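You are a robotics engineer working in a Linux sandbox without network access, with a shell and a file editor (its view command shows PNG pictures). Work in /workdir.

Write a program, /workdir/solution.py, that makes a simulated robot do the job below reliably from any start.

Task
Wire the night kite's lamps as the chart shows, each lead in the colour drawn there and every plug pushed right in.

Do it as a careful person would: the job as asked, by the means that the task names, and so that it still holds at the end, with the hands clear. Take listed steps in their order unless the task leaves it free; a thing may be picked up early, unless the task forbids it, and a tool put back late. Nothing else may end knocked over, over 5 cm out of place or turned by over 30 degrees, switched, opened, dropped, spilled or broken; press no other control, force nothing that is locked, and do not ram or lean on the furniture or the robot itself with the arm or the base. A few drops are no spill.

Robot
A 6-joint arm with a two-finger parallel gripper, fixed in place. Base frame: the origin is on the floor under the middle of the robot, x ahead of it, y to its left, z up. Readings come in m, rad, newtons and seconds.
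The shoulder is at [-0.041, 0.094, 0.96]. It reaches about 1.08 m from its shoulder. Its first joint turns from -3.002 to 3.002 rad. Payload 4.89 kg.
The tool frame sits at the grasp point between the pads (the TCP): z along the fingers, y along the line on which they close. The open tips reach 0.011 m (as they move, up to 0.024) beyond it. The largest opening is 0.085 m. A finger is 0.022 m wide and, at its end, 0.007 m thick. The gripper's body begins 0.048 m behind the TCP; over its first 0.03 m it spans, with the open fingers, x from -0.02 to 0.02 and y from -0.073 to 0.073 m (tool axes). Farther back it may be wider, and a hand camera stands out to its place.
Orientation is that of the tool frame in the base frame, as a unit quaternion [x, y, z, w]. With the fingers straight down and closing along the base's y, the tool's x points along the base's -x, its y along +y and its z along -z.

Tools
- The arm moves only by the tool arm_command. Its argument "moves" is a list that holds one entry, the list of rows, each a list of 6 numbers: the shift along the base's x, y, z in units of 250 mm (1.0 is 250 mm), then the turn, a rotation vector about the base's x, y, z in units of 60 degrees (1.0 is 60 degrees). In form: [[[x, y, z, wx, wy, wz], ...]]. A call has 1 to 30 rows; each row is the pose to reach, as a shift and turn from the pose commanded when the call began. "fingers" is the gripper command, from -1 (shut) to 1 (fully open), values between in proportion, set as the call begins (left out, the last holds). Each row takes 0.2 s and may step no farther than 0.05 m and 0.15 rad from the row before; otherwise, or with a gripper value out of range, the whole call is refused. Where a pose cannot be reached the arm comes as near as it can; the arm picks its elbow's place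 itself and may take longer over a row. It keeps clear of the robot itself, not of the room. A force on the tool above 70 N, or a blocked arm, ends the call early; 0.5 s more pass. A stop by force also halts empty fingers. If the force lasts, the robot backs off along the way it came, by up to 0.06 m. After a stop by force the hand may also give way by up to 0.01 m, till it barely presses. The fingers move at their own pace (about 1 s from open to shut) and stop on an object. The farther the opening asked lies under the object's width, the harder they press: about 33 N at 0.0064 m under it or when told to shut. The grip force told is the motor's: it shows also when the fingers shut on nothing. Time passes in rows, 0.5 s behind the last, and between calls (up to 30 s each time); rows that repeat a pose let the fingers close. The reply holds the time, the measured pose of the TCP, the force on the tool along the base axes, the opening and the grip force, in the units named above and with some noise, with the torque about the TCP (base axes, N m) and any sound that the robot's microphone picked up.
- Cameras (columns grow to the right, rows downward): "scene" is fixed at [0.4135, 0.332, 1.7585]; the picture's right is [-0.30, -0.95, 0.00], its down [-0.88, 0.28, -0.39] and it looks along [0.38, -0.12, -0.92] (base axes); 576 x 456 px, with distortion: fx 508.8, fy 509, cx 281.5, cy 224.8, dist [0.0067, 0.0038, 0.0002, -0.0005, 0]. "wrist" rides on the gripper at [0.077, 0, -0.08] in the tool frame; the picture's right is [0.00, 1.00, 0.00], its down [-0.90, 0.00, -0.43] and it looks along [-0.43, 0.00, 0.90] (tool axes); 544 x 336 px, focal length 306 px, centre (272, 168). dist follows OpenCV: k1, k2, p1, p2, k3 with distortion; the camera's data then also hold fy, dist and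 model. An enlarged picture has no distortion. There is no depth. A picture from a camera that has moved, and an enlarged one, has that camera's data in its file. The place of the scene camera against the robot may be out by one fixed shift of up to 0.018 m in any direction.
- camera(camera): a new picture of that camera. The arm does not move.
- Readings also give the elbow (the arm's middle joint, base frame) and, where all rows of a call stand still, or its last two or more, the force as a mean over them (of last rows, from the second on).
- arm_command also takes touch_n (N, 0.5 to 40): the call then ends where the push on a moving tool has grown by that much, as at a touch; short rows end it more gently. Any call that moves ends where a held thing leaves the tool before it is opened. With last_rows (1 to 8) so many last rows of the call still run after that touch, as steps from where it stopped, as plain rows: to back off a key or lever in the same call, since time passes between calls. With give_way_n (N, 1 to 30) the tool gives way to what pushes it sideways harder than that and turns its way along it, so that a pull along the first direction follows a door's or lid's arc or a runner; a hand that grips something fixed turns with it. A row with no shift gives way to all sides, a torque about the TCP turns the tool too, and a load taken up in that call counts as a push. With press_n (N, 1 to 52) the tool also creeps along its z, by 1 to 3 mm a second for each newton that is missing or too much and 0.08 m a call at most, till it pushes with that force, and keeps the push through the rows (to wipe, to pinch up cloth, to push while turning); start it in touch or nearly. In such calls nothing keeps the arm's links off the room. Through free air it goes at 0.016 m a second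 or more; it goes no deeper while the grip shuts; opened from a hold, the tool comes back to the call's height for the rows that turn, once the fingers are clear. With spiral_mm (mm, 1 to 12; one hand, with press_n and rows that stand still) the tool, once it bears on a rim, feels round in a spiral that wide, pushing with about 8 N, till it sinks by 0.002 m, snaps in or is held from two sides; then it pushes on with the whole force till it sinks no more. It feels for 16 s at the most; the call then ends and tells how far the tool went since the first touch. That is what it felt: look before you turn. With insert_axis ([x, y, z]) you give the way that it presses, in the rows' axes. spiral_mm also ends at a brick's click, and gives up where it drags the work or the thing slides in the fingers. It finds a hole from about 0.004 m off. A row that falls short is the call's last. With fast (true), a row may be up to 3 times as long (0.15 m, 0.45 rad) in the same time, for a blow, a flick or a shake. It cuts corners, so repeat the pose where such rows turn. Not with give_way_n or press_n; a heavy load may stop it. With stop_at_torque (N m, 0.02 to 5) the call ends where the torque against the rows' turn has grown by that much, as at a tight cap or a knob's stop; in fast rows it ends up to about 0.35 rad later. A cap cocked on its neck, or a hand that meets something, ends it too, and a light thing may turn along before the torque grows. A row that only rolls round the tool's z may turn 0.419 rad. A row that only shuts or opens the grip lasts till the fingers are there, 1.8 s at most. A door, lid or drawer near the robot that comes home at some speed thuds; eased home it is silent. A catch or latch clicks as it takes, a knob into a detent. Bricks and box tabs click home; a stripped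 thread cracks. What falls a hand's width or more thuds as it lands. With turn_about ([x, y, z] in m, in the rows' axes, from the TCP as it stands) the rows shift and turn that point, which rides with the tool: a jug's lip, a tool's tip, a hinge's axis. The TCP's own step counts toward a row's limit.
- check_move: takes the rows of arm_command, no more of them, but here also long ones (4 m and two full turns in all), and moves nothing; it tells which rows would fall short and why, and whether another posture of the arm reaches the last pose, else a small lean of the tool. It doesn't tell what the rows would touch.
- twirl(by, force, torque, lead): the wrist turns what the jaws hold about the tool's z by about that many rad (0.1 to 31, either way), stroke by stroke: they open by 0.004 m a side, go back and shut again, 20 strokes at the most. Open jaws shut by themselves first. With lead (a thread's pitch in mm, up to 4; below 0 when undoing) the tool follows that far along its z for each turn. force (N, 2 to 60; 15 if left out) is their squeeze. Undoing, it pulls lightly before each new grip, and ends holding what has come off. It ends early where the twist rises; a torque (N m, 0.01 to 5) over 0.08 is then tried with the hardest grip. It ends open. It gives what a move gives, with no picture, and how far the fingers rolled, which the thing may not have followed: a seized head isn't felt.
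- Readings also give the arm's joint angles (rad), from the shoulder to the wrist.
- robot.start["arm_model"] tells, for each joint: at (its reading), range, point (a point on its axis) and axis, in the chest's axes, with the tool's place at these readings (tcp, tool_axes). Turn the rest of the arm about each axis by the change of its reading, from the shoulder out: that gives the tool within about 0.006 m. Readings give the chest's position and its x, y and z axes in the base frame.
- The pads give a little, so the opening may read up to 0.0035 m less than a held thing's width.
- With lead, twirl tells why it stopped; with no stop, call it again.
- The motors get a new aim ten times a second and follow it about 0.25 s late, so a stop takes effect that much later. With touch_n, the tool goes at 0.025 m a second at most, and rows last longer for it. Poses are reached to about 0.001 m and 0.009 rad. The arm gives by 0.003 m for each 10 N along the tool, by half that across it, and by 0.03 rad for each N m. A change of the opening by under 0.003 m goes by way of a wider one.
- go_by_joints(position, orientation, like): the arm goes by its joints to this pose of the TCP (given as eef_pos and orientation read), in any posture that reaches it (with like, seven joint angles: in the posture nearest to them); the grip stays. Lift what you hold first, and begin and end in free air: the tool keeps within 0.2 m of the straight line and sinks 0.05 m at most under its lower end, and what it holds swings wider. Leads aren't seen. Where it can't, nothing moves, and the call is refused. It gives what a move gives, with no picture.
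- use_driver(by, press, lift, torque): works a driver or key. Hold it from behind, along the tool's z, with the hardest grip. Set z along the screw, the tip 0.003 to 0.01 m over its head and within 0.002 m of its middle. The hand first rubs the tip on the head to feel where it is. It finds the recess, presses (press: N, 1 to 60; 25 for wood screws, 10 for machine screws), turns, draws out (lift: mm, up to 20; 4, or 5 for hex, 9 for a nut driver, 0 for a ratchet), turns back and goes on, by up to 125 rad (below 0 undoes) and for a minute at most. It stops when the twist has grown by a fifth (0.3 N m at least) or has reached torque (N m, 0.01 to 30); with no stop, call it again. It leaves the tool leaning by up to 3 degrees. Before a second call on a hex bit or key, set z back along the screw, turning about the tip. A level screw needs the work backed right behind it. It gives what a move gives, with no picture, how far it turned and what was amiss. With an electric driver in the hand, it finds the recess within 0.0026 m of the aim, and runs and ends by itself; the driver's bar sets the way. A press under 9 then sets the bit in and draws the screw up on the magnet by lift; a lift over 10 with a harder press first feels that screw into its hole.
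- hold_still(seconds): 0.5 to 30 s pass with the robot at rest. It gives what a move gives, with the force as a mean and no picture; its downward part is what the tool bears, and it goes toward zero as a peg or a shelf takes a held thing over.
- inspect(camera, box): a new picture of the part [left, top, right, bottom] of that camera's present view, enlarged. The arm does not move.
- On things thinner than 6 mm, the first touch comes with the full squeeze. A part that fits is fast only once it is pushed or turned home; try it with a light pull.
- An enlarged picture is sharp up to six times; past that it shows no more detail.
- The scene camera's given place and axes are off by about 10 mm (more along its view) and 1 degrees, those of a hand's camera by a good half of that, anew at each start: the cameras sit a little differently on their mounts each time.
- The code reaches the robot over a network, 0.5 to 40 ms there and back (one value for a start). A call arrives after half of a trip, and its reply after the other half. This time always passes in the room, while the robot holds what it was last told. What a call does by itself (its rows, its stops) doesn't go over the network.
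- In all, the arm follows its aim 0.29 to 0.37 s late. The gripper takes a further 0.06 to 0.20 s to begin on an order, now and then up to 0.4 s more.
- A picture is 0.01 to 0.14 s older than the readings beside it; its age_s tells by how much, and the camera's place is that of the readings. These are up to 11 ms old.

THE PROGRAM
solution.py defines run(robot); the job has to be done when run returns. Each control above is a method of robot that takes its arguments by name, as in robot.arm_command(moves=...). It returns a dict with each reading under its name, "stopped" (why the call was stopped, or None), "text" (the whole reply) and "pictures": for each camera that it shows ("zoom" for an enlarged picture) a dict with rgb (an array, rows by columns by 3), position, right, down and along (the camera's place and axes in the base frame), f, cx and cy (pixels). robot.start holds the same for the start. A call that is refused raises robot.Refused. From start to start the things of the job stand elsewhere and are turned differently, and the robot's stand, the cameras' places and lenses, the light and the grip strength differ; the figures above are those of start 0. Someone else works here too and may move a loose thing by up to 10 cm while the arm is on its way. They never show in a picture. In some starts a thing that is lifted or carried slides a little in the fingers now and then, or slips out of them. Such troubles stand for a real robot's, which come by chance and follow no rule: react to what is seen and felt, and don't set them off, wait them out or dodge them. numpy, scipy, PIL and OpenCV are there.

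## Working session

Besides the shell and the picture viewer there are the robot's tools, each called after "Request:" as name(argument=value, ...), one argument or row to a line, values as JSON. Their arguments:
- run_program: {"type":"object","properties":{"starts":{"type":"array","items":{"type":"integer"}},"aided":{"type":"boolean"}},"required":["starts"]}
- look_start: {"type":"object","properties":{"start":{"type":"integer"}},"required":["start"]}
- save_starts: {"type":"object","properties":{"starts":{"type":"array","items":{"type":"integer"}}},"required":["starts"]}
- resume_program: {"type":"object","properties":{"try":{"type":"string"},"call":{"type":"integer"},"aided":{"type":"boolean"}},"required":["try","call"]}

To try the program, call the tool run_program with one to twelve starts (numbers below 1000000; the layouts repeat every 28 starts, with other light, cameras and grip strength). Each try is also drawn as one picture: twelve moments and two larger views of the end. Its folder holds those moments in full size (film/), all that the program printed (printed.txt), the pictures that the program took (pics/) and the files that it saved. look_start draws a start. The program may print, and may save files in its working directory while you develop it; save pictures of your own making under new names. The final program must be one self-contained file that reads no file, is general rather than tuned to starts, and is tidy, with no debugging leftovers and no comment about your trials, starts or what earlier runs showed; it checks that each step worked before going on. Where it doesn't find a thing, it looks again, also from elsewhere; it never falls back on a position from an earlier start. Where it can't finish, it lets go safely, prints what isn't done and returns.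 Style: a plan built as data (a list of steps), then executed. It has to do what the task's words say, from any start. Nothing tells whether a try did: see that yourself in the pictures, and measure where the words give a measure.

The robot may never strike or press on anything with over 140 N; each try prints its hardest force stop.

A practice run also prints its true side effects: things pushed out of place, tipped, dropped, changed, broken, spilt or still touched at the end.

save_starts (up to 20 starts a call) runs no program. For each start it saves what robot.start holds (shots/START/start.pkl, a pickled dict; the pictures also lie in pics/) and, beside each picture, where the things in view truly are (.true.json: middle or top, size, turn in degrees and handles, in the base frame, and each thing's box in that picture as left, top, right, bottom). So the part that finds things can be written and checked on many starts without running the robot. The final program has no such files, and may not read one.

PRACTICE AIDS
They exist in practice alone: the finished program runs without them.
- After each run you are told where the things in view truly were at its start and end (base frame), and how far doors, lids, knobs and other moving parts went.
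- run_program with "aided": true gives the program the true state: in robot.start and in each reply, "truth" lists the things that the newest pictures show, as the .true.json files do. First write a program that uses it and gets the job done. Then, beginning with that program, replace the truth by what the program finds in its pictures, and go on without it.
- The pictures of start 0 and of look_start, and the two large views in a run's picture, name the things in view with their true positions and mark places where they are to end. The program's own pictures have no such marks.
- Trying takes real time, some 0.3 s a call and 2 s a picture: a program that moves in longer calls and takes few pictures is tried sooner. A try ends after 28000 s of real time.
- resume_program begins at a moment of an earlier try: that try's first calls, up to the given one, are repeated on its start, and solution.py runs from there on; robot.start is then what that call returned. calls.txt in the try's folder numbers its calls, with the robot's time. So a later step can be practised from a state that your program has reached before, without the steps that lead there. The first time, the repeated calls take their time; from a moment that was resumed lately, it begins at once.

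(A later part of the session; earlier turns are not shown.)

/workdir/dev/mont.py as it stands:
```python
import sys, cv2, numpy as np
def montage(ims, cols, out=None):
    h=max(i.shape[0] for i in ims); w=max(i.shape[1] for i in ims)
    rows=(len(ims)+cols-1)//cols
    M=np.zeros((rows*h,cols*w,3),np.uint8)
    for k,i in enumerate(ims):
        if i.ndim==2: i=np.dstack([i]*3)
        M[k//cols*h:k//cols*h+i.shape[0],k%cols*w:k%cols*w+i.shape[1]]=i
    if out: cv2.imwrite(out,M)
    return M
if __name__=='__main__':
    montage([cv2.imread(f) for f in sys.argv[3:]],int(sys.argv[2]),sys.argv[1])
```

View /workdir/v/c.png

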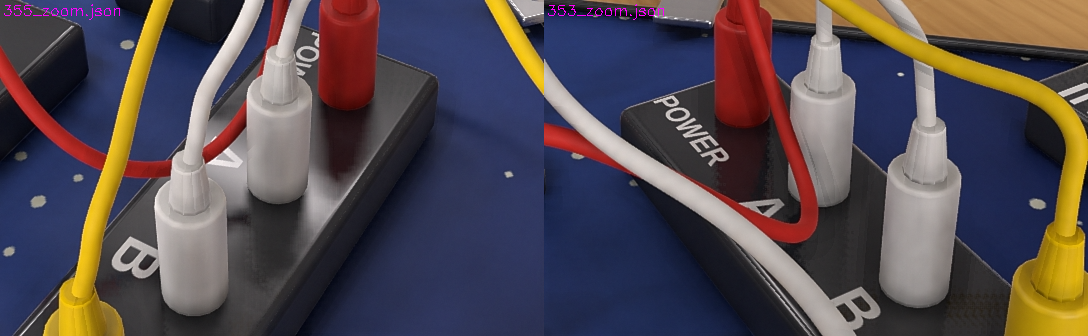

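View /workdir/v/b.png

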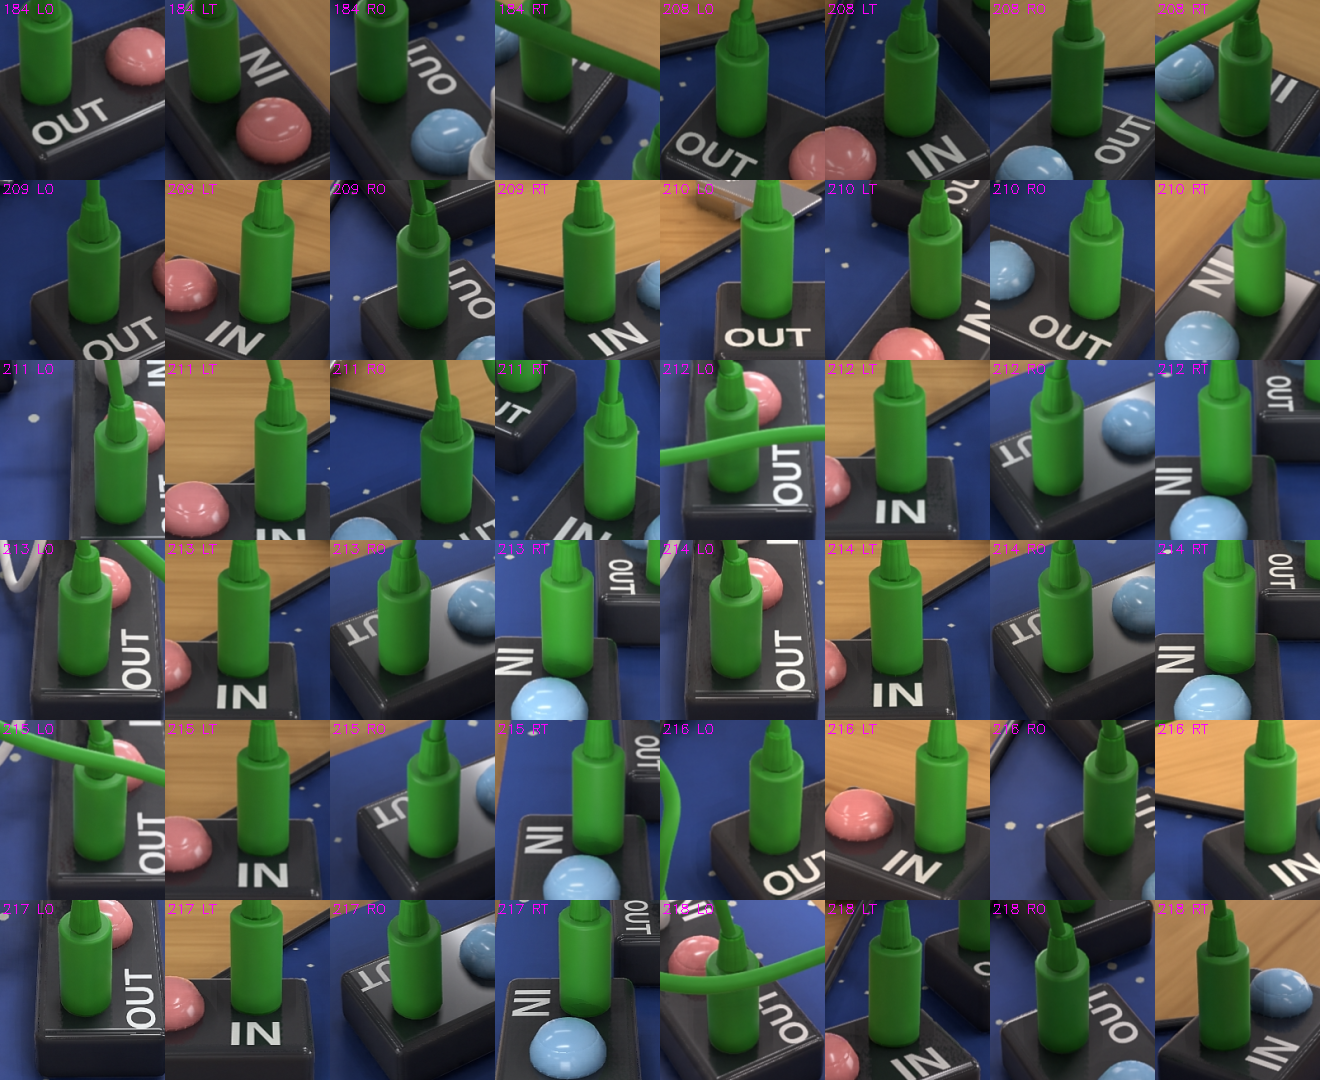

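View /workdir/v/a.png

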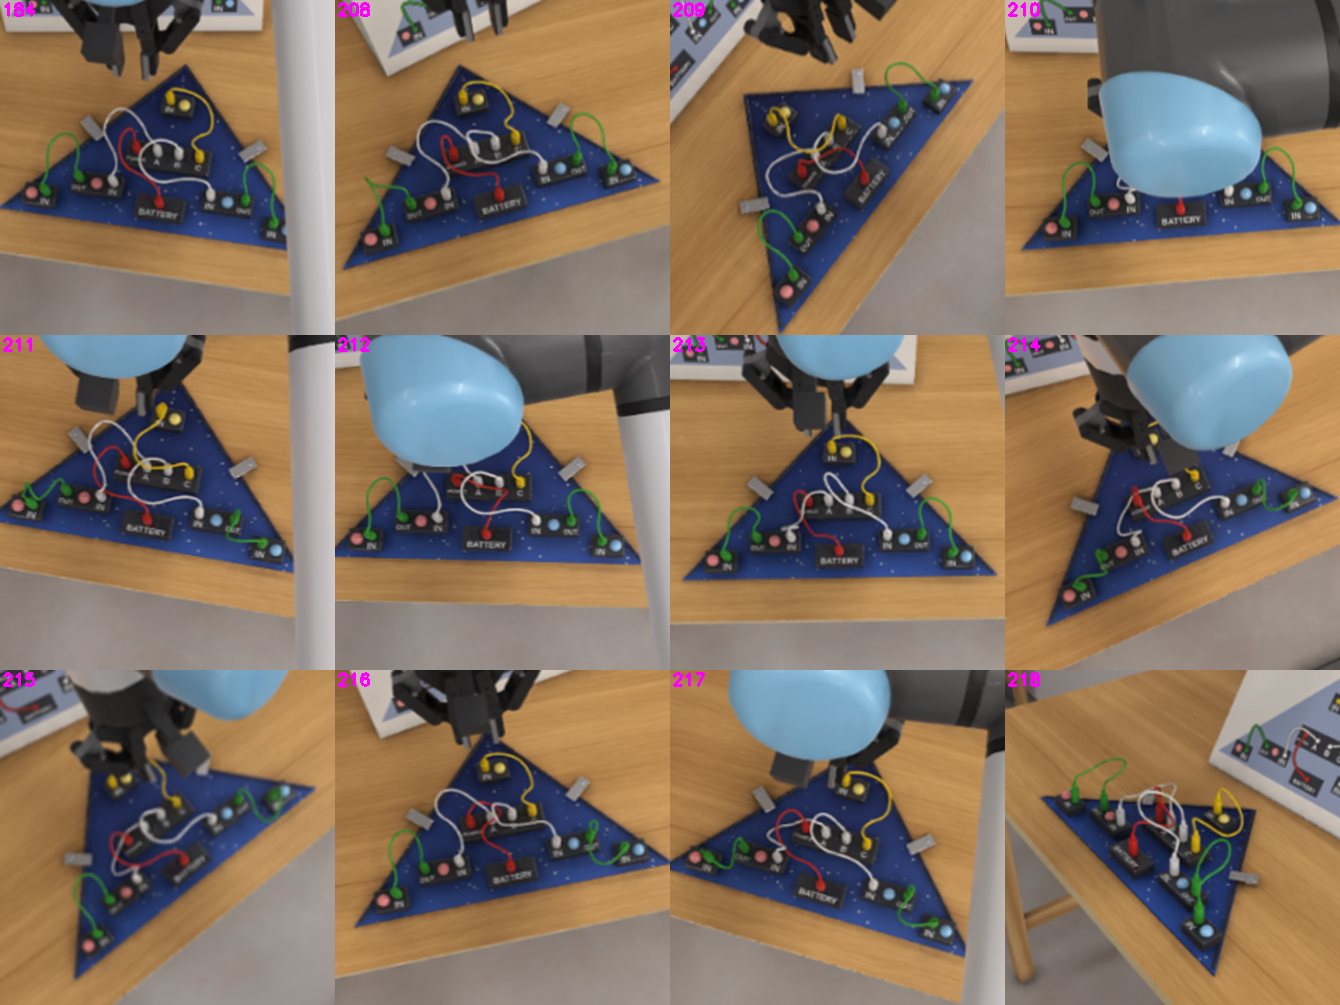

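Request:
run_program(
  starts=[219,220,221,222,223,40417,123457,271828,314159,577215,808080,999331],
)

```text
start 219: the program ran to its end; ended at 935 s after 329 calls; force stops 0; side effects: none; picture: runs/042_start219/film.png
truly, at the start (base frame, m): red lead middle [0.715, -0.006, 0.742]; red plug middle [0.69, 0.062, 0.746], turned 143.0 degrees; red plug middle [0.732, 0.064, 0.746], turned 93.0 degrees; yellow lead middle [0.561, 0.628, 0.742]; yellow plug middle [0.506, 0.574, 0.746], turned -15.0 degrees; yellow plug middle [0.543, 0.554, 0.746], turned 131.0 degrees; white lead middle [0.505, -0.08, 0.742]; white plug middle [0.48, -0.005, 0.746], turned 168.0 degrees; white plug middle [0.522, -0.003, 0.746], turned 44.0 degrees; white lead middle [0.78, 0.617, 0.742]; white plug middle [0.749, 0.545, 0.747], turned -78.0 degrees; white plug middle [0.79, 0.538, 0.746], turned 153.0 degrees; green lead middle [0.637, 0.001, 0.742]; green plug middle [0.593, 0.051, 0.746], turned -176.0 degrees; green plug middle [0.631, 0.068, 0.746], turned 48.0 degrees; green lead middle [0.752, 0.536, 0.742]
truly, at the end (base frame, m): red lead middle [0.594, 0.326, 0.825]; red plug middle [0.631, 0.328, 0.775], turned 49.0 degrees; red plug middle [0.55, 0.28, 0.776], turned -28.0 degrees; yellow lead middle [0.689, 0.243, 0.794]; yellow plug middle [0.719, 0.291, 0.775], turned 87.0 degrees; yellow plug middle [0.631, 0.232, 0.775], turned -49.0 degrees; white lead middle [0.61, 0.345, 0.784]; white plug middle [0.574, 0.354, 0.775], turned -36.0 degrees; white plug middle [0.631, 0.296, 0.775], turned 77.0 degrees; white lead middle [0.595, 0.269, 0.83]; white plug middle [0.574, 0.206, 0.775], turned -113.0 degrees; white plug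 middle [0.631, 0.264, 0.775], turned -104.0 degrees; green lead middle [0.553, 0.424, 0.831]; green plug middle [0.545, 0.452, 0.775], turned 50.0 degrees; green plug middle [0.575, 0.406, 0.776], turned -27.0 degrees; green lead middle [0.582, 0.135, 0.827]
All leads are wired as the chart shows.

start 220: the program ran to its end; ended at 994 s after 357 calls; force stops 0; side effects: none; picture: runs/042_start220/film.png
truly, at the start (base frame, m): red lead middle [0.816, -0.074, 0.742]; red plug middle [0.828, -0.003, 0.746], turned 114.0 degrees; red plug middle [0.865, -0.022, 0.746], turned 64.0 degrees; yellow lead middle [0.535, 0.678, 0.742]; yellow plug middle [0.507, 0.607, 0.746], turned 9.0 degrees; yellow plug middle [0.548, 0.603, 0.746], turned 155.0 degrees; white lead middle [0.556, -0.116, 0.742]; white plug middle [0.527, -0.042, 0.746], turned 171.0 degrees; white plug middle [0.569, -0.038, 0.746], turned 47.0 degrees; white lead middle [0.76, 0.713, 0.742]; white plug middle [0.711, 0.651, 0.746], turned -14.0 degrees; white plug middle [0.749, 0.635, 0.746], turned 143.0 degrees; green lead middle [0.747, 0.042, 0.742]; green plug middle [0.693, 0.08, 0.746], turned -163.0 degrees; green plug middle [0.726, 0.105, 0.746], turned 61.0 degrees; green lead middle [0.691, 0.611, 0.742]
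truly, at the end (base frame, m): red lead middle [0.597, 0.321, 0.79]; red plug middle [0.631, 0.328, 0.776], turned 45.0 degrees; red plug middle [0.55, 0.28, 0.776], turned -29.0 degrees; yellow lead middle [0.671, 0.294, 0.808]; yellow plug middle [0.719, 0.291, 0.775], turned -98.0 degrees; yellow plug middle [0.631, 0.232, 0.775], turned -60.0 degrees; white lead middle [0.604, 0.341, 0.79]; white plug middle [0.574, 0.354, 0.775], turned -49.0 degrees; white plug middle [0.631, 0.296, 0.775], turned 59.0 degrees; white lead middle [0.598, 0.27, 0.827]; white plug middle [0.574, 0.206, 0.775], turned -131.0 degrees; white plug middle [0.631, 0.264, 0.775], turned -107.0 degrees; green lead middle [0.587, 0.432, 0.814]; green plug middle [0.575, 0.406, 0.776], turned -5.0 degrees; green plug middle [0.545, 0.452, 0.775], turned -114.0 degrees; green lead middle [0.584, 0.135, 0.816]
Trouble with the red lead from POWER to BATTERY: the grasp missed: the fingers shut to 6.6 mm
All leads are wired as the chart shows.

start 221: the program ran to its end; ended at 898 s after 322 calls; force stops 0; side effects: none; picture: runs/042_start221/film.png
truly, at the start (base frame, m): red lead middle [0.918, -0.107, 0.742]; red plug middle [0.87, -0.054, 0.746], turned 165.0 degrees; red plug middle [0.908, -0.036, 0.746], turned 115.0 degrees; yellow lead middle [0.631, 0.596, 0.742]; yellow plug middle [0.595, 0.541, 0.746], turned -27.0 degrees; yellow plug middle [0.629, 0.517, 0.746], turned 134.0 degrees; white lead middle [0.613, -0.111, 0.742]; white plug middle [0.556, -0.056, 0.746], turned -165.0 degrees; white plug middle [0.593, -0.035, 0.746], turned 71.0 degrees; white lead middle [0.732, 0.585, 0.742]; white plug middle [0.75, 0.508, 0.746], turned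 43.0 degrees; white plug middle [0.786, 0.529, 0.746], turned -157.0 degrees; green lead middle [0.754, -0.036, 0.742]; green plug middle [0.744, 0.03, 0.746], turned 151.0 degrees; green plug middle [0.785, 0.023, 0.746], turned 15.0 degrees; green lead middle [0.652, 0.685, 0.742]
truly, at the end (base frame, m): red lead middle [0.643, 0.318, 0.787]; red plug middle [0.681, 0.328, 0.775], turned 53.0 degrees; red plug middle [0.601, 0.28, 0.775], turned -39.0 degrees; yellow lead middle [0.707, 0.277, 0.819]; yellow plug middle [0.681, 0.232, 0.775], turned -42.0 degrees; yellow plug middle [0.769, 0.291, 0.775], turned 119.0 degrees; white lead middle [0.643, 0.328, 0.788]; white plug middle [0.624, 0.354, 0.775], turned -57.0 degrees; white plug middle [0.681, 0.296, 0.775], turned 70.0 degrees; white lead middle [0.655, 0.264, 0.804]; white plug middle [0.681, 0.264, 0.775], turned -99.0 degrees; white plug middle [0.624, 0.206, 0.775], turned -121.0 degrees; green lead middle [0.635, 0.427, 0.824]; green plug middle [0.624, 0.406, 0.775], turned -24.0 degrees; green plug middle [0.595, 0.452, 0.775], turned -88.0 degrees; green lead middle [0.633, 0.135, 0.827]
All leads are wired as the chart shows.

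start 222: the program ran to its end; ended at 945 s after 336 calls; force stops 0; side effects: none; picture: runs/042_start222/film.png
truly, at the start (base frame, m): red lead middle [0.874, -0.146, 0.742]; red plug middle [0.819, -0.1, 0.746], turned 173.0 degrees; red plug middle [0.854, -0.077, 0.746], turned 123.0 degrees; yellow lead middle [0.742, 0.462, 0.742]; yellow plug middle [0.716, 0.39, 0.746], turned 11.0 degrees; yellow plug middle [0.758, 0.388, 0.746], turned 157.0 degrees; white lead middle [0.623, -0.211, 0.742]; white plug middle [0.616, -0.132, 0.746], turned 155.0 degrees; white plug middle [0.657, -0.14, 0.746], turned 31.0 degrees; white lead middle [0.889, 0.488, 0.742]; white plug middle [0.847, 0.421, 0.746], turned 23.0 degrees; white plug middle [0.887, 0.409, 0.746], turned 148.0 degrees; green lead middle [0.732, -0.166, 0.742]; green plug middle [0.723, -0.1, 0.746], turned 150.0 degrees; green plug middle [0.764, -0.107, 0.746], turned 14.0 degrees; green lead middle [0.66, 0.521, 0.742]
truly, at the end (base frame, m): red lead middle [0.7, 0.209, 0.835]; red plug middle [0.731, 0.228, 0.775], turned 3.0 degrees; red plug middle [0.65, 0.18, 0.775], turned -39.0 degrees; yellow lead middle [0.79, 0.143, 0.794]; yellow plug middle [0.819, 0.191, 0.775], turned 92.0 degrees; yellow plug middle [0.731, 0.132, 0.775], turned -55.0 degrees; white lead middle [0.71, 0.244, 0.784]; white plug middle [0.674, 0.254, 0.775], turned -28.0 degrees; white plug middle [0.731, 0.196, 0.775], turned 68.0 degrees; white lead middle [0.697, 0.169, 0.829]; white plug middle [0.674, 0.106, 0.775], turned -127.0 degrees; white plug middle [0.731, 0.164, 0.775], turned -107.0 degrees; green lead middle [0.684, 0.034, 0.826]; green plug middle [0.645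, 0.009, 0.775], turned 81.0 degrees; green plug middle [0.674, 0.054, 0.775], turned 9.0 degrees; green lead middle [0.649, 0.328, 0.824]
All leads are wired as the chart shows.

start 223: the program ran to its end; ended at 931 s after 332 calls; force stops 0; side effects: none; picture: runs/042_start223/film.png
truly, at the start (base frame, m): red lead middle [0.703, -0.083, 0.742]; red plug middle [0.679, -0.014, 0.746], turned 160.0 degrees; red plug middle [0.72, -0.016, 0.746], turned 33.0 degrees; yellow lead middle [0.498, 0.638, 0.742]; yellow plug middle [0.527, 0.567, 0.746], turned 53.0 degrees; yellow plug middle [0.56, 0.593, 0.746], turned -161.0 degrees; white lead middle [0.57, -0.095, 0.742]; white plug middle [0.551, -0.018, 0.746], turned 163.0 degrees; white plug middle [0.593, -0.019, 0.746], turned 39.0 degrees; white lead middle [0.86, 0.577, 0.742]; white plug middle [0.798, 0.529, 0.746], turned 3.0 degrees; white plug middle [0.831, 0.504, 0.746], turned 128.0 degrees; green lead middle [0.643, -0.155, 0.742]; green plug middle [0.635, -0.089, 0.746], turned 150.0 degrees; green plug middle [0.676, -0.097, 0.746], turned -4.0 degrees; green lead middle [0.611, 0.6, 0.742]
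truly, at the end (base frame, m): red lead middle [0.593, 0.267, 0.836]; red plug middle [0.631, 0.278, 0.775], turned 49.0 degrees; red plug middle [0.551, 0.23, 0.775], turned -20.0 degrees; yellow lead middle [0.686, 0.197, 0.788]; yellow plug middle [0.719, 0.241, 0.775], turned 91.0 degrees; yellow plug middle [0.631, 0.182, 0.775], turned -50.0 degrees; white lead middle [0.611, 0.294, 0.785]; white plug middle [0.574, 0.304, 0.775], turned -35.0 degrees; white plug middle [0.631, 0.246, 0.775], turned 69.0 degrees; white lead middle [0.603, 0.212, 0.801]; white plug middle [0.631, 0.214, 0.775], turned -85.0 degrees; white plug middle [0.574, 0.156, 0.775], turned -118.0 degrees; green lead middle [0.548, 0.088, 0.829]; green plug middle [0.574, 0.104, 0.775], turned 21.0 degrees; green plug middle [0.545, 0.058, 0.775], turned -135.0 degrees; green lead middle [0.547, 0.373, 0.828]
All leads are wired as the chart shows.

start 40417: the program ran to its end; ended at 1026 s after 368 calls; force stops 0; side effects: none; picture: runs/042_start40417/film.png
truly, at the start (base frame, m): red lead middle [0.722, 0.114, 0.742]; red plug middle [0.711, 0.185, 0.746], turned 19.0 degrees; red plug middle [0.752, 0.179, 0.746], turned 37.0 degrees; yellow lead middle [0.652, 0.69, 0.742]; yellow plug middle [0.62, 0.621, 0.746], turned 6.0 degrees; yellow plug middle [0.661, 0.615, 0.746], turned 152.0 degrees; white lead middle [0.668, 0.098, 0.742]; white plug middle [0.626, 0.164, 0.746], turned -177.0 degrees; white plug middle [0.666, 0.176, 0.746], turned 20.0 degrees; white lead middle [0.807, 0.645, 0.742]; white plug middle [0.76, 0.582, 0.746], turned 18.0 degrees; white plug middle [0.799, 0.567, 0.746], turned 143.0 degrees; green lead middle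 [0.634, 0.004, 0.742]; green plug middle [0.604, 0.063, 0.746], turned 160.0 degrees; green plug middle [0.646, 0.07, 0.746], turned 28.0 degrees; green lead middle [0.568, 0.739, 0.742]
truly, at the end (base frame, m): red lead middle [0.602, 0.387, 0.8]; red plug middle [0.551, 0.38, 0.775], turned -108.0 degrees; red plug middle [0.631, 0.428, 0.775], turned 29.0 degrees; yellow lead middle [0.656, 0.382, 0.815]; yellow plug middle [0.631, 0.332, 0.775], turned -145.0 degrees; yellow plug middle [0.719, 0.391, 0.775], turned 84.0 degrees; white lead middle [0.631, 0.446, 0.799]; white plug middle [0.631, 0.396, 0.775], turned 65.0 degrees; white plug middle [0.574, 0.454, 0.775], turned -105.0 degrees; white lead middle [0.596, 0.373, 0.815]; white plug middle [0.574, 0.306, 0.775], turned -136.0 degrees; white plug middle [0.631, 0.364, 0.775], turned -117.0 degrees; green lead middle [0.585, 0.53, 0.819]; green plug middle [0.574, 0.506, 0.775], turned -10.0 degrees; green plug middle [0.545, 0.553, 0.776], turned -105.0 degrees; green lead middle [0.583, 0.235, 0.827]
All leads are wired as the chart shows.

start 123457: the program ran to its end; ended at 913 s after 336 calls; force stops 0; side effects: none; picture: runs/042_start123457/film.png
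truly, at the start (base frame, m): red lead middle [0.746, -0.224, 0.742]; red plug middle [0.721, -0.156, 0.746], turned 171.0 degrees; red plug middle [0.763, -0.154, 0.746], turned 80.0 degrees; yellow lead middle [0.598, 0.487, 0.742]; yellow plug middle [0.575, 0.414, 0.746], turned 13.0 degrees; yellow plug middle [0.617, 0.413, 0.746], turned 159.0 degrees; white lead middle [0.579, -0.17, 0.742]; white plug middle [0.525, -0.112, 0.746], turned -168.0 degrees; white plug middle [0.563, -0.092, 0.746], turned 68.0 degrees; white lead middle [0.873, 0.525, 0.742]; white plug middle [0.829, 0.459, 0.746], turned 21.0 degrees; white plug middle [0.868, 0.446, 0.746], turned 146.0 degrees; green lead middle [0.703, -0.118, 0.742]; green plug middle [0.699, -0.052, 0.746], turned 155.0 degrees; green plug middle [0.74, -0.061, 0.746], turned 5.0 degrees; green lead middle [0.729, 0.497, 0.742]
truly, at the end (base frame, m): red lead middle [0.6, 0.214, 0.834]; red plug middle [0.631, 0.228, 0.775], turned 20.0 degrees; red plug middle [0.551, 0.18, 0.775], turned -35.0 degrees; yellow lead middle [0.69, 0.142, 0.797]; yellow plug middle [0.719, 0.191, 0.775], turned 86.0 degrees; yellow plug middle [0.631, 0.132, 0.775], turned -52.0 degrees; white lead middle [0.61, 0.244, 0.784]; white plug middle [0.574, 0.254, 0.775], turned -38.0 degrees; white plug middle [0.631, 0.196, 0.775], turned 71.0 degrees; white lead middle [0.597, 0.171, 0.82]; white plug middle [0.574, 0.106, 0.775], turned -141.0 degrees; white plug middle [0.631, 0.164, 0.775], turned -116.0 degrees; green lead middle [0.585, 0.327, 0.818]; green plug middle [0.574, 0.306, 0.775], turned -21.0 degrees; green plug middle [0.545, 0.352, 0.775], turned -120.0 degrees; green lead middle [0.583, 0.034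, 0.826]
All leads are wired as the chart shows.

start 271828: the program ran to its end; ended at 849 s after 316 calls; force stops 0; side effects: none; picture: runs/042_start271828/film.png
truly, at the start (base frame, m): red lead middle [0.85, -0.195, 0.742]; red plug middle [0.8, -0.143, 0.746], turned -161.0 degrees; red plug middle [0.838, -0.125, 0.746], turned 54.0 degrees; yellow lead middle [0.64, 0.591, 0.742]; yellow plug middle [0.618, 0.518, 0.746], turned 14.0 degrees; yellow plug middle [0.66, 0.518, 0.746], turned 160.0 degrees; white lead middle [0.641, -0.092, 0.742]; white plug middle [0.604, -0.021, 0.746], turned 180.0 degrees; white plug middle [0.646, -0.014, 0.746], turned 161.0 degrees; white lead middle [0.823, 0.506, 0.742]; white plug middle [0.833, 0.428, 0.746], turned 75.0 degrees; white plug middle [0.872, 0.444, 0.746], turned -174.0 degrees; green lead middle [0.774, -0.116, 0.742]; green plug middle [0.756, -0.054, 0.746], turned 172.0 degrees; green plug middle [0.798, -0.051, 0.746], turned 18.0 degrees; green lead middle [0.854, 0.579, 0.742]
truly, at the end (base frame, m): red lead middle [0.704, 0.235, 0.81]; red plug middle [0.731, 0.277, 0.776], turned 48.0 degrees; red plug middle [0.651, 0.23, 0.775], turned -30.0 degrees; yellow lead middle [0.789, 0.193, 0.793]; yellow plug middle [0.819, 0.241, 0.775], turned 90.0 degrees; yellow plug middle [0.731, 0.182, 0.775], turned -55.0 degrees; white lead middle [0.691, 0.274, 0.783]; white plug middle [0.674, 0.304, 0.775], turned -44.0 degrees; white plug middle [0.731, 0.246, 0.775], turned 70.0 degrees; white lead middle [0.704, 0.22, 0.82]; white plug middle [0.731, 0.214, 0.775], turned -103.0 degrees; white plug middle [0.674, 0.156, 0.775], turned -95.0 degrees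; green lead middle [0.681, 0.37, 0.823]; green plug middle [0.674, 0.356, 0.775], turned -22.0 degrees; green plug middle [0.645, 0.403, 0.776], turned -98.0 degrees; green lead middle [0.644, 0.087, 0.824]
All leads are wired as the chart shows.

start 314159: the program ran to its end; ended at 915 s after 326 calls; force stops 0; side effects: none; picture: runs/042_start314159/film.png
truly, at the start (base frame, m): red lead middle [0.703, -0.083, 0.742]; red plug middle [0.679, -0.014, 0.746], turned 160.0 degrees; red plug middle [0.72, -0.016, 0.746], turned 33.0 degrees; yellow lead middle [0.498, 0.638, 0.742]; yellow plug middle [0.527, 0.567, 0.746], turned 53.0 degrees; yellow plug middle [0.56, 0.593, 0.746], turned -161.0 degrees; white lead middle [0.57, -0.095, 0.742]; white plug middle [0.551, -0.018, 0.746], turned 163.0 degrees; white plug middle [0.593, -0.019, 0.746], turned 39.0 degrees; white lead middle [0.86, 0.577, 0.742]; white plug middle [0.798, 0.529, 0.746], turned 3.0 degrees; white plug middle [0.831, 0.504, 0.746], turned 128.0 degrees; green lead middle [0.643, -0.155, 0.742]; green plug middle [0.635, -0.089, 0.746], turned 150.0 degrees; green plug middle [0.676, -0.097, 0.746], turned -4.0 degrees; green lead middle [0.611, 0.6, 0.742]
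truly, at the end (base frame, m): red lead middle [0.592, 0.269, 0.835]; red plug middle [0.631, 0.278, 0.775], turned 50.0 degrees; red plug middle [0.551, 0.23, 0.775], turned -19.0 degrees; yellow lead middle [0.689, 0.192, 0.794]; yellow plug middle [0.719, 0.241, 0.775], turned 86.0 degrees; yellow plug middle [0.631, 0.182, 0.775], turned -48.0 degrees; white lead middle [0.596, 0.285, 0.792]; white plug middle [0.574, 0.304, 0.775], turned -44.0 degrees; white plug middle [0.631, 0.246, 0.775], turned 69.0 degrees; white lead middle [0.604, 0.219, 0.812]; white plug middle [0.631, 0.214, 0.775], turned -91.0 degrees; white plug middle [0.574, 0.156, 0.775], turned -109.0 degrees; green lead middle [0.547, 0.09, 0.828]; green plug middle [0.574, 0.104, 0.775], turned 17.0 degrees; green plug middle [0.545, 0.059, 0.776], turned -122.0 degrees; green lead middle [0.546, 0.374, 0.828]
All leads are wired as the chart shows.

start 577215: the program ran to its end; ended at 926 s after 327 calls; force stops 0; side effects: none; picture: runs/042_start577215/film.png
truly, at the start (base frame, m): red lead middle [0.715, -0.006, 0.742]; red plug middle [0.69, 0.062, 0.746], turned 143.0 degrees; red plug middle [0.732, 0.064, 0.746], turned 93.0 degrees; yellow lead middle [0.561, 0.628, 0.742]; yellow plug middle [0.506, 0.574, 0.746], turned -15.0 degrees; yellow plug middle [0.543, 0.554, 0.746], turned 131.0 degrees; white lead middle [0.505, -0.08, 0.742]; white plug middle [0.48, -0.005, 0.746], turned 168.0 degrees; white plug middle [0.522, -0.003, 0.746], turned 44.0 degrees; white lead middle [0.78, 0.617, 0.742]; white plug middle [0.749, 0.545, 0.747], turned -78.0 degrees; white plug middle [0.79, 0.538, 0.746], turned 153.0 degrees; green lead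 middle [0.637, 0.001, 0.742]; green plug middle [0.593, 0.051, 0.746], turned -176.0 degrees; green plug middle [0.631, 0.068, 0.746], turned 48.0 degrees; green lead middle [0.752, 0.536, 0.742]
truly, at the end (base frame, m): red lead middle [0.594, 0.325, 0.827]; red plug middle [0.631, 0.328, 0.775], turned 48.0 degrees; red plug middle [0.551, 0.28, 0.775], turned -26.0 degrees; yellow lead middle [0.689, 0.242, 0.795]; yellow plug middle [0.719, 0.291, 0.775], turned 88.0 degrees; yellow plug middle [0.631, 0.232, 0.775], turned -49.0 degrees; white lead middle [0.611, 0.344, 0.784]; white plug middle [0.574, 0.354, 0.775], turned -29.0 degrees; white plug middle [0.631, 0.296, 0.775], turned 75.0 degrees; white lead middle [0.595, 0.271, 0.827]; white plug middle [0.574, 0.206, 0.775], turned -120.0 degrees; white plug middle [0.631, 0.264, 0.775], turned -106.0 degrees; green lead middle [0.551, 0.424, 0.831]; green plug middle [0.545, 0.452, 0.775], turned 62.0 degrees; green plug middle [0.574, 0.406, 0.775], turned -19.0 degrees; green lead middle [0.582, 0.136, 0.827]
All leads are wired as the chart shows.

start 808080: the program ran to its end; ended at 1049 s after 365 calls; force stops 0; side effects: none; picture: runs/042_start808080/film.png
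truly, at the start (base frame, m): red lead middle [0.894, 0.061, 0.742]; red plug middle [0.875, 0.13, 0.746], turned 138.0 degrees; red plug middle [0.917, 0.129, 0.746], turned 75.0 degrees; yellow lead middle [0.754, 0.607, 0.742]; yellow plug middle [0.769, 0.544, 0.746], turned 19.0 degrees; yellow plug middle [0.81, 0.551, 0.746], turned -178.0 degrees; white lead middle [0.739, -0.027, 0.742]; white plug middle [0.686, 0.032, 0.746], turned -169.0 degrees; white plug middle [0.724, 0.05, 0.746], turned 67.0 degrees; white lead middle [0.858, 0.628, 0.742]; white plug middle [0.883, 0.553, 0.746], turned 73.0 degrees; white plug middle [0.918, 0.576, 0.746], turned -162.0 degrees; green lead middle [0.819, 0.006, 0.742]; green plug middle [0.81, 0.072, 0.746], turned 150.0 degrees; green plug middle [0.851, 0.064, 0.746], turned 14.0 degrees; green lead middle [0.745, 0.717, 0.742]
truly, at the end (base frame, m): red lead middle [0.75, 0.36, 0.834]; red plug middle [0.781, 0.378, 0.775], turned 7.0 degrees; red plug middle [0.701, 0.33, 0.775], turned -45.0 degrees; yellow lead middle [0.816, 0.338, 0.794]; yellow plug middle [0.869, 0.341, 0.775], turned -103.0 degrees; yellow plug middle [0.781, 0.282, 0.775], turned -51.0 degrees; white lead middle [0.761, 0.394, 0.784]; white plug middle [0.724, 0.404, 0.775], turned -30.0 degrees; white plug middle [0.781, 0.346, 0.775], turned 76.0 degrees; white lead middle [0.747, 0.32, 0.819]; white plug middle [0.724, 0.256, 0.775], turned 167.0 degrees; white plug middle [0.781, 0.314, 0.775], turned -105.0 degrees; green lead middle [0.738, 0.481, 0.824]; green plug middle [0.724, 0.456, 0.775], turned -11.0 degrees; green plug middle [0.696, 0.502, 0.776], turned -2.0 degrees; green lead middle [0.717, 0.181, 0.789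]
All leads are wired as the chart shows.

start 999331: the program ran to its end; ended at 888 s after 328 calls; force stops 0; side effects: none; picture: runs/042_start999331/film.png
truly, at the start (base frame, m): red lead middle [0.764, -0.126, 0.742]; red plug middle [0.767, -0.054, 0.746], turned 120.0 degrees; red plug middle [0.807, -0.068, 0.746], turned 70.0 degrees; yellow lead middle [0.568, 0.624, 0.742]; yellow plug middle [0.519, 0.565, 0.746], turned -8.0 degrees; yellow plug middle [0.558, 0.549, 0.746], turned 138.0 degrees; white lead middle [0.621, -0.076, 0.742]; white plug middle [0.574, -0.016, 0.746], turned -161.0 degrees; white plug middle [0.611, 0.005, 0.746], turned 48.0 degrees; white lead middle [0.685, 0.496, 0.742]; white plug middle [0.685, 0.418, 0.746], turned 52.0 degrees; white plug middle [0.725, 0.428, 0.746], turned -180.0 degrees; green lead middle [0.695, -0.177, 0.742]; green plug middle [0.652, -0.127, 0.746], turned -165.0 degrees; green plug middle [0.69, -0.111, 0.746], turned 45.0 degrees; green lead middle [0.724, 0.622, 0.742]
truly, at the end (base frame, m): red lead middle [0.592, 0.275, 0.828]; red plug middle [0.631, 0.278, 0.775], turned 50.0 degrees; red plug middle [0.55, 0.23, 0.776], turned -27.0 degrees; yellow lead middle [0.69, 0.192, 0.796]; yellow plug middle [0.719, 0.242, 0.775], turned 84.0 degrees; yellow plug middle [0.631, 0.182, 0.775], turned -49.0 degrees; white lead middle [0.607, 0.293, 0.784]; white plug middle [0.574, 0.304, 0.775], turned -53.0 degrees; white plug middle [0.631, 0.246, 0.775], turned 70.0 degrees; white lead middle [0.607, 0.22, 0.816]; white plug middle [0.631, 0.214, 0.775], turned -109.0 degrees; white plug middle [0.574, 0.155, 0.775], turned -86.0 degrees; green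 lead middle [0.549, 0.378, 0.829]; green plug middle [0.545, 0.402, 0.775], turned 76.0 degrees; green plug middle [0.574, 0.356, 0.775], turned -19.0 degrees; green lead middle [0.545, 0.09, 0.825]
All leads are wired as the chart shows.
```

```bash
cd /workdir; python3 dev/verify.py 042; cmp solution.py parts_old/final_v5.py && echo same; grep -n "open(\|pickle\|truth\|imwrite\|print(" solution.py; grep -n "#" solution.py | grep -v -- "-----" | head -20; ls runs/042_start219; grep -il "thud" runs/04[012]_start*/calls.txt runs/04[012]_start*/printed.txt | head; head -c 600 runs/042_start219/calls.txt; cat runs/04[012]_start*/printed.txt | sort | uniq -c
```

```text
same
1897:        print(f"Trouble with {title}: {trouble}")
1917:        print(f"No lead is wired: {trouble}")
1923:    print("Not done: " + "; ".join(undone) if undone else "All leads are wired as the chart shows.")
calls.txt
film
film.png
pics
printed.txt
solution.py
1 0.1 s camera
2 0.1 s camera
3 4.5 s arm_command
4 4.5 s camera
5 8.2 s arm_command
6 8.2 s camera
7 15.6 s arm_command
8 15.7 s camera
9 18.0 s arm_command
10 18.0 s camera
11 21.1 s arm_command
12 21.1 s camera
13 23.1 s arm_command
14 23.1 s camera
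15 25.0 s arm_command
16 25.0 s camera
17 28.1 s arm_command
18 28.1 s camera
19 30.5 s arm_command
20 30.5 s camera
21 45.0 s arm_command
22 45.0 s camera
23 45.0 s inspect
24 47.7 s arm_command
25 47.7 s inspect
26 47.7 s inspect
27 47.7 s inspect
28 47.7 s inspect
29 51.9 s arm_command
30 51.9 s inspect
31 56.3 s arm_command
32 56.3 s inspect     36 All leads are wired as the chart shows.
      2 Trouble with the green lead from left OUT to left tip IN: the green lead's second plug can't be grasped
      1 Trouble with the green lead from right OUT to right tip IN: the grasp missed: the fingers shut to 0.1 mm
      1 Trouble with the green lead from right OUT to right tip IN: the grasp missed: the fingers shut to 1.4 mm
      1 Trouble with the green lead from right OUT to right tip IN: the grasp missed: the fingers shut to 1.7 mm
      1 Trouble with the red lead from POWER to BATTERY: the grasp missed: the fingers shut to 10.2 mm
      1 Trouble with the red lead from POWER to BATTERY: the grasp missed: the fingers shut to 6.6 mm
      4 Trouble with the yellow lead from C to nose IN: the yellow lead's second plug can't be grasped
```

View /workdir/v/b.png

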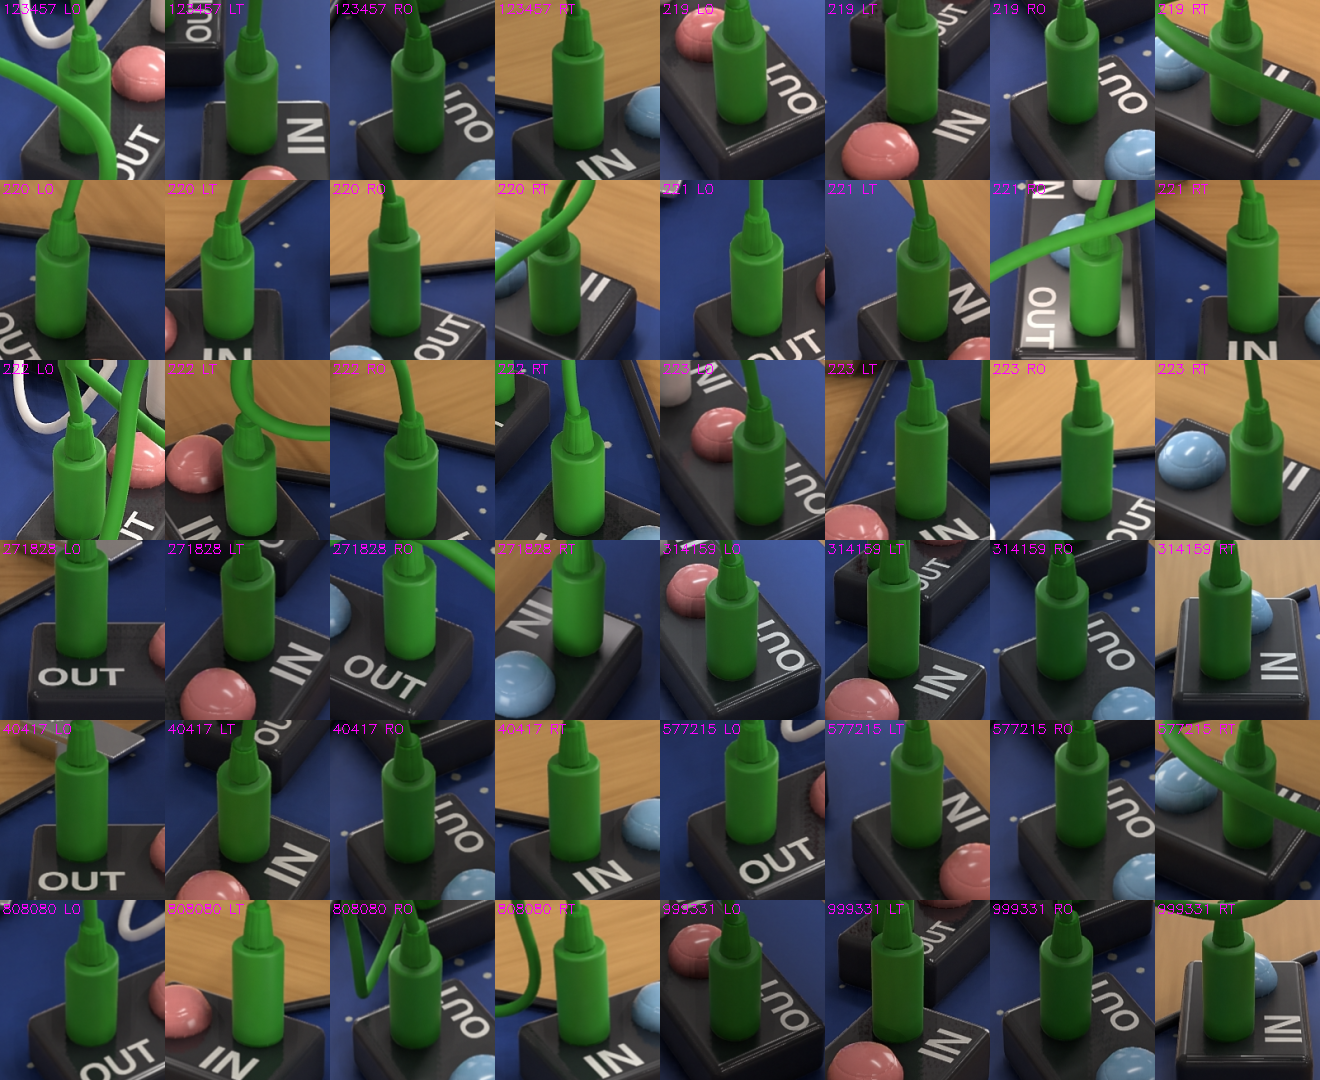

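View /workdir/v/a.png

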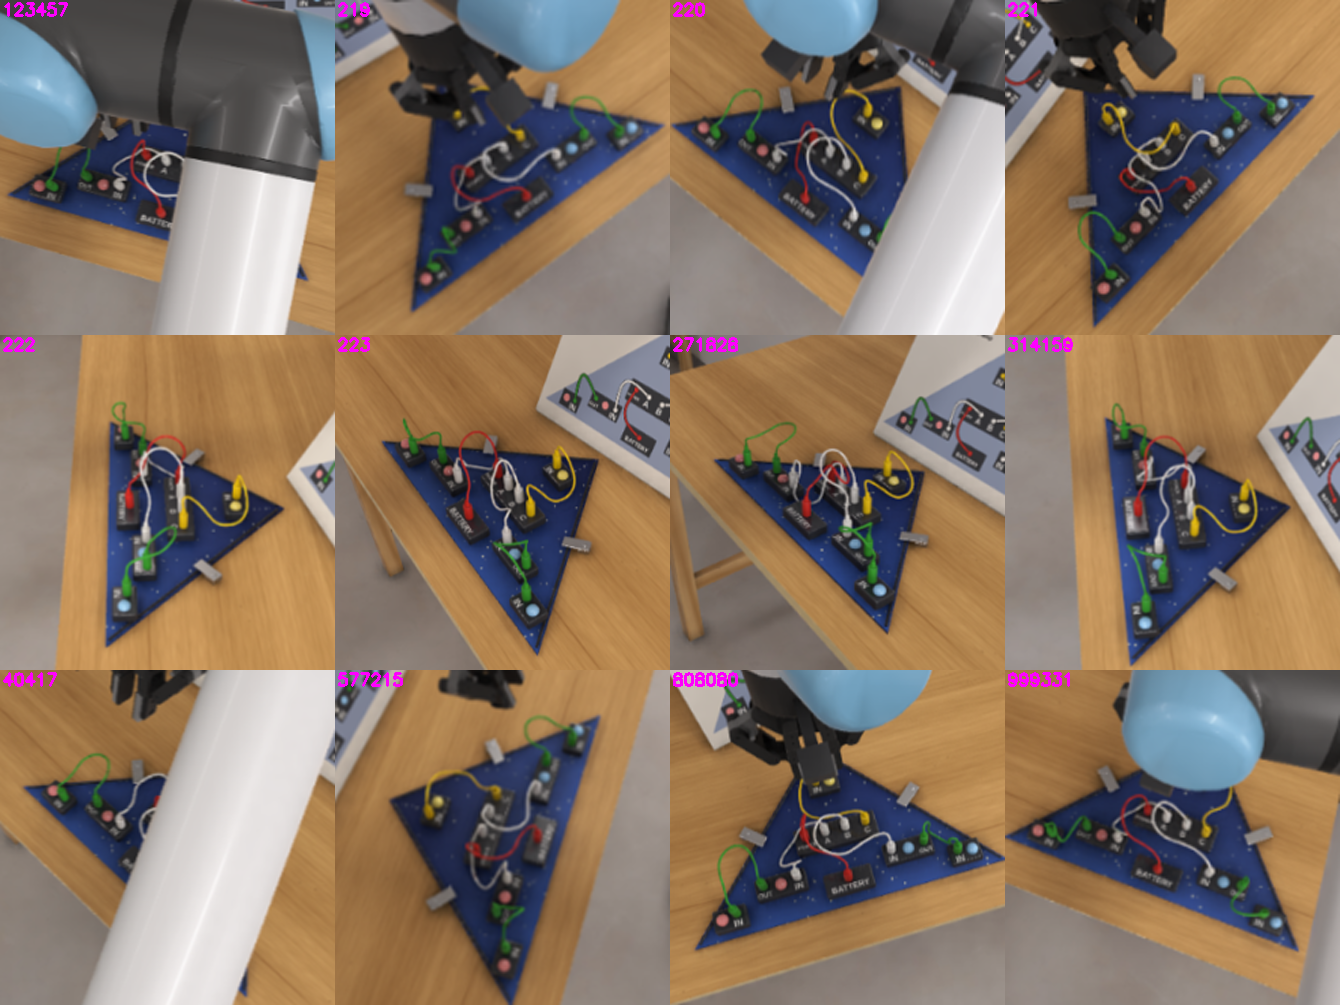

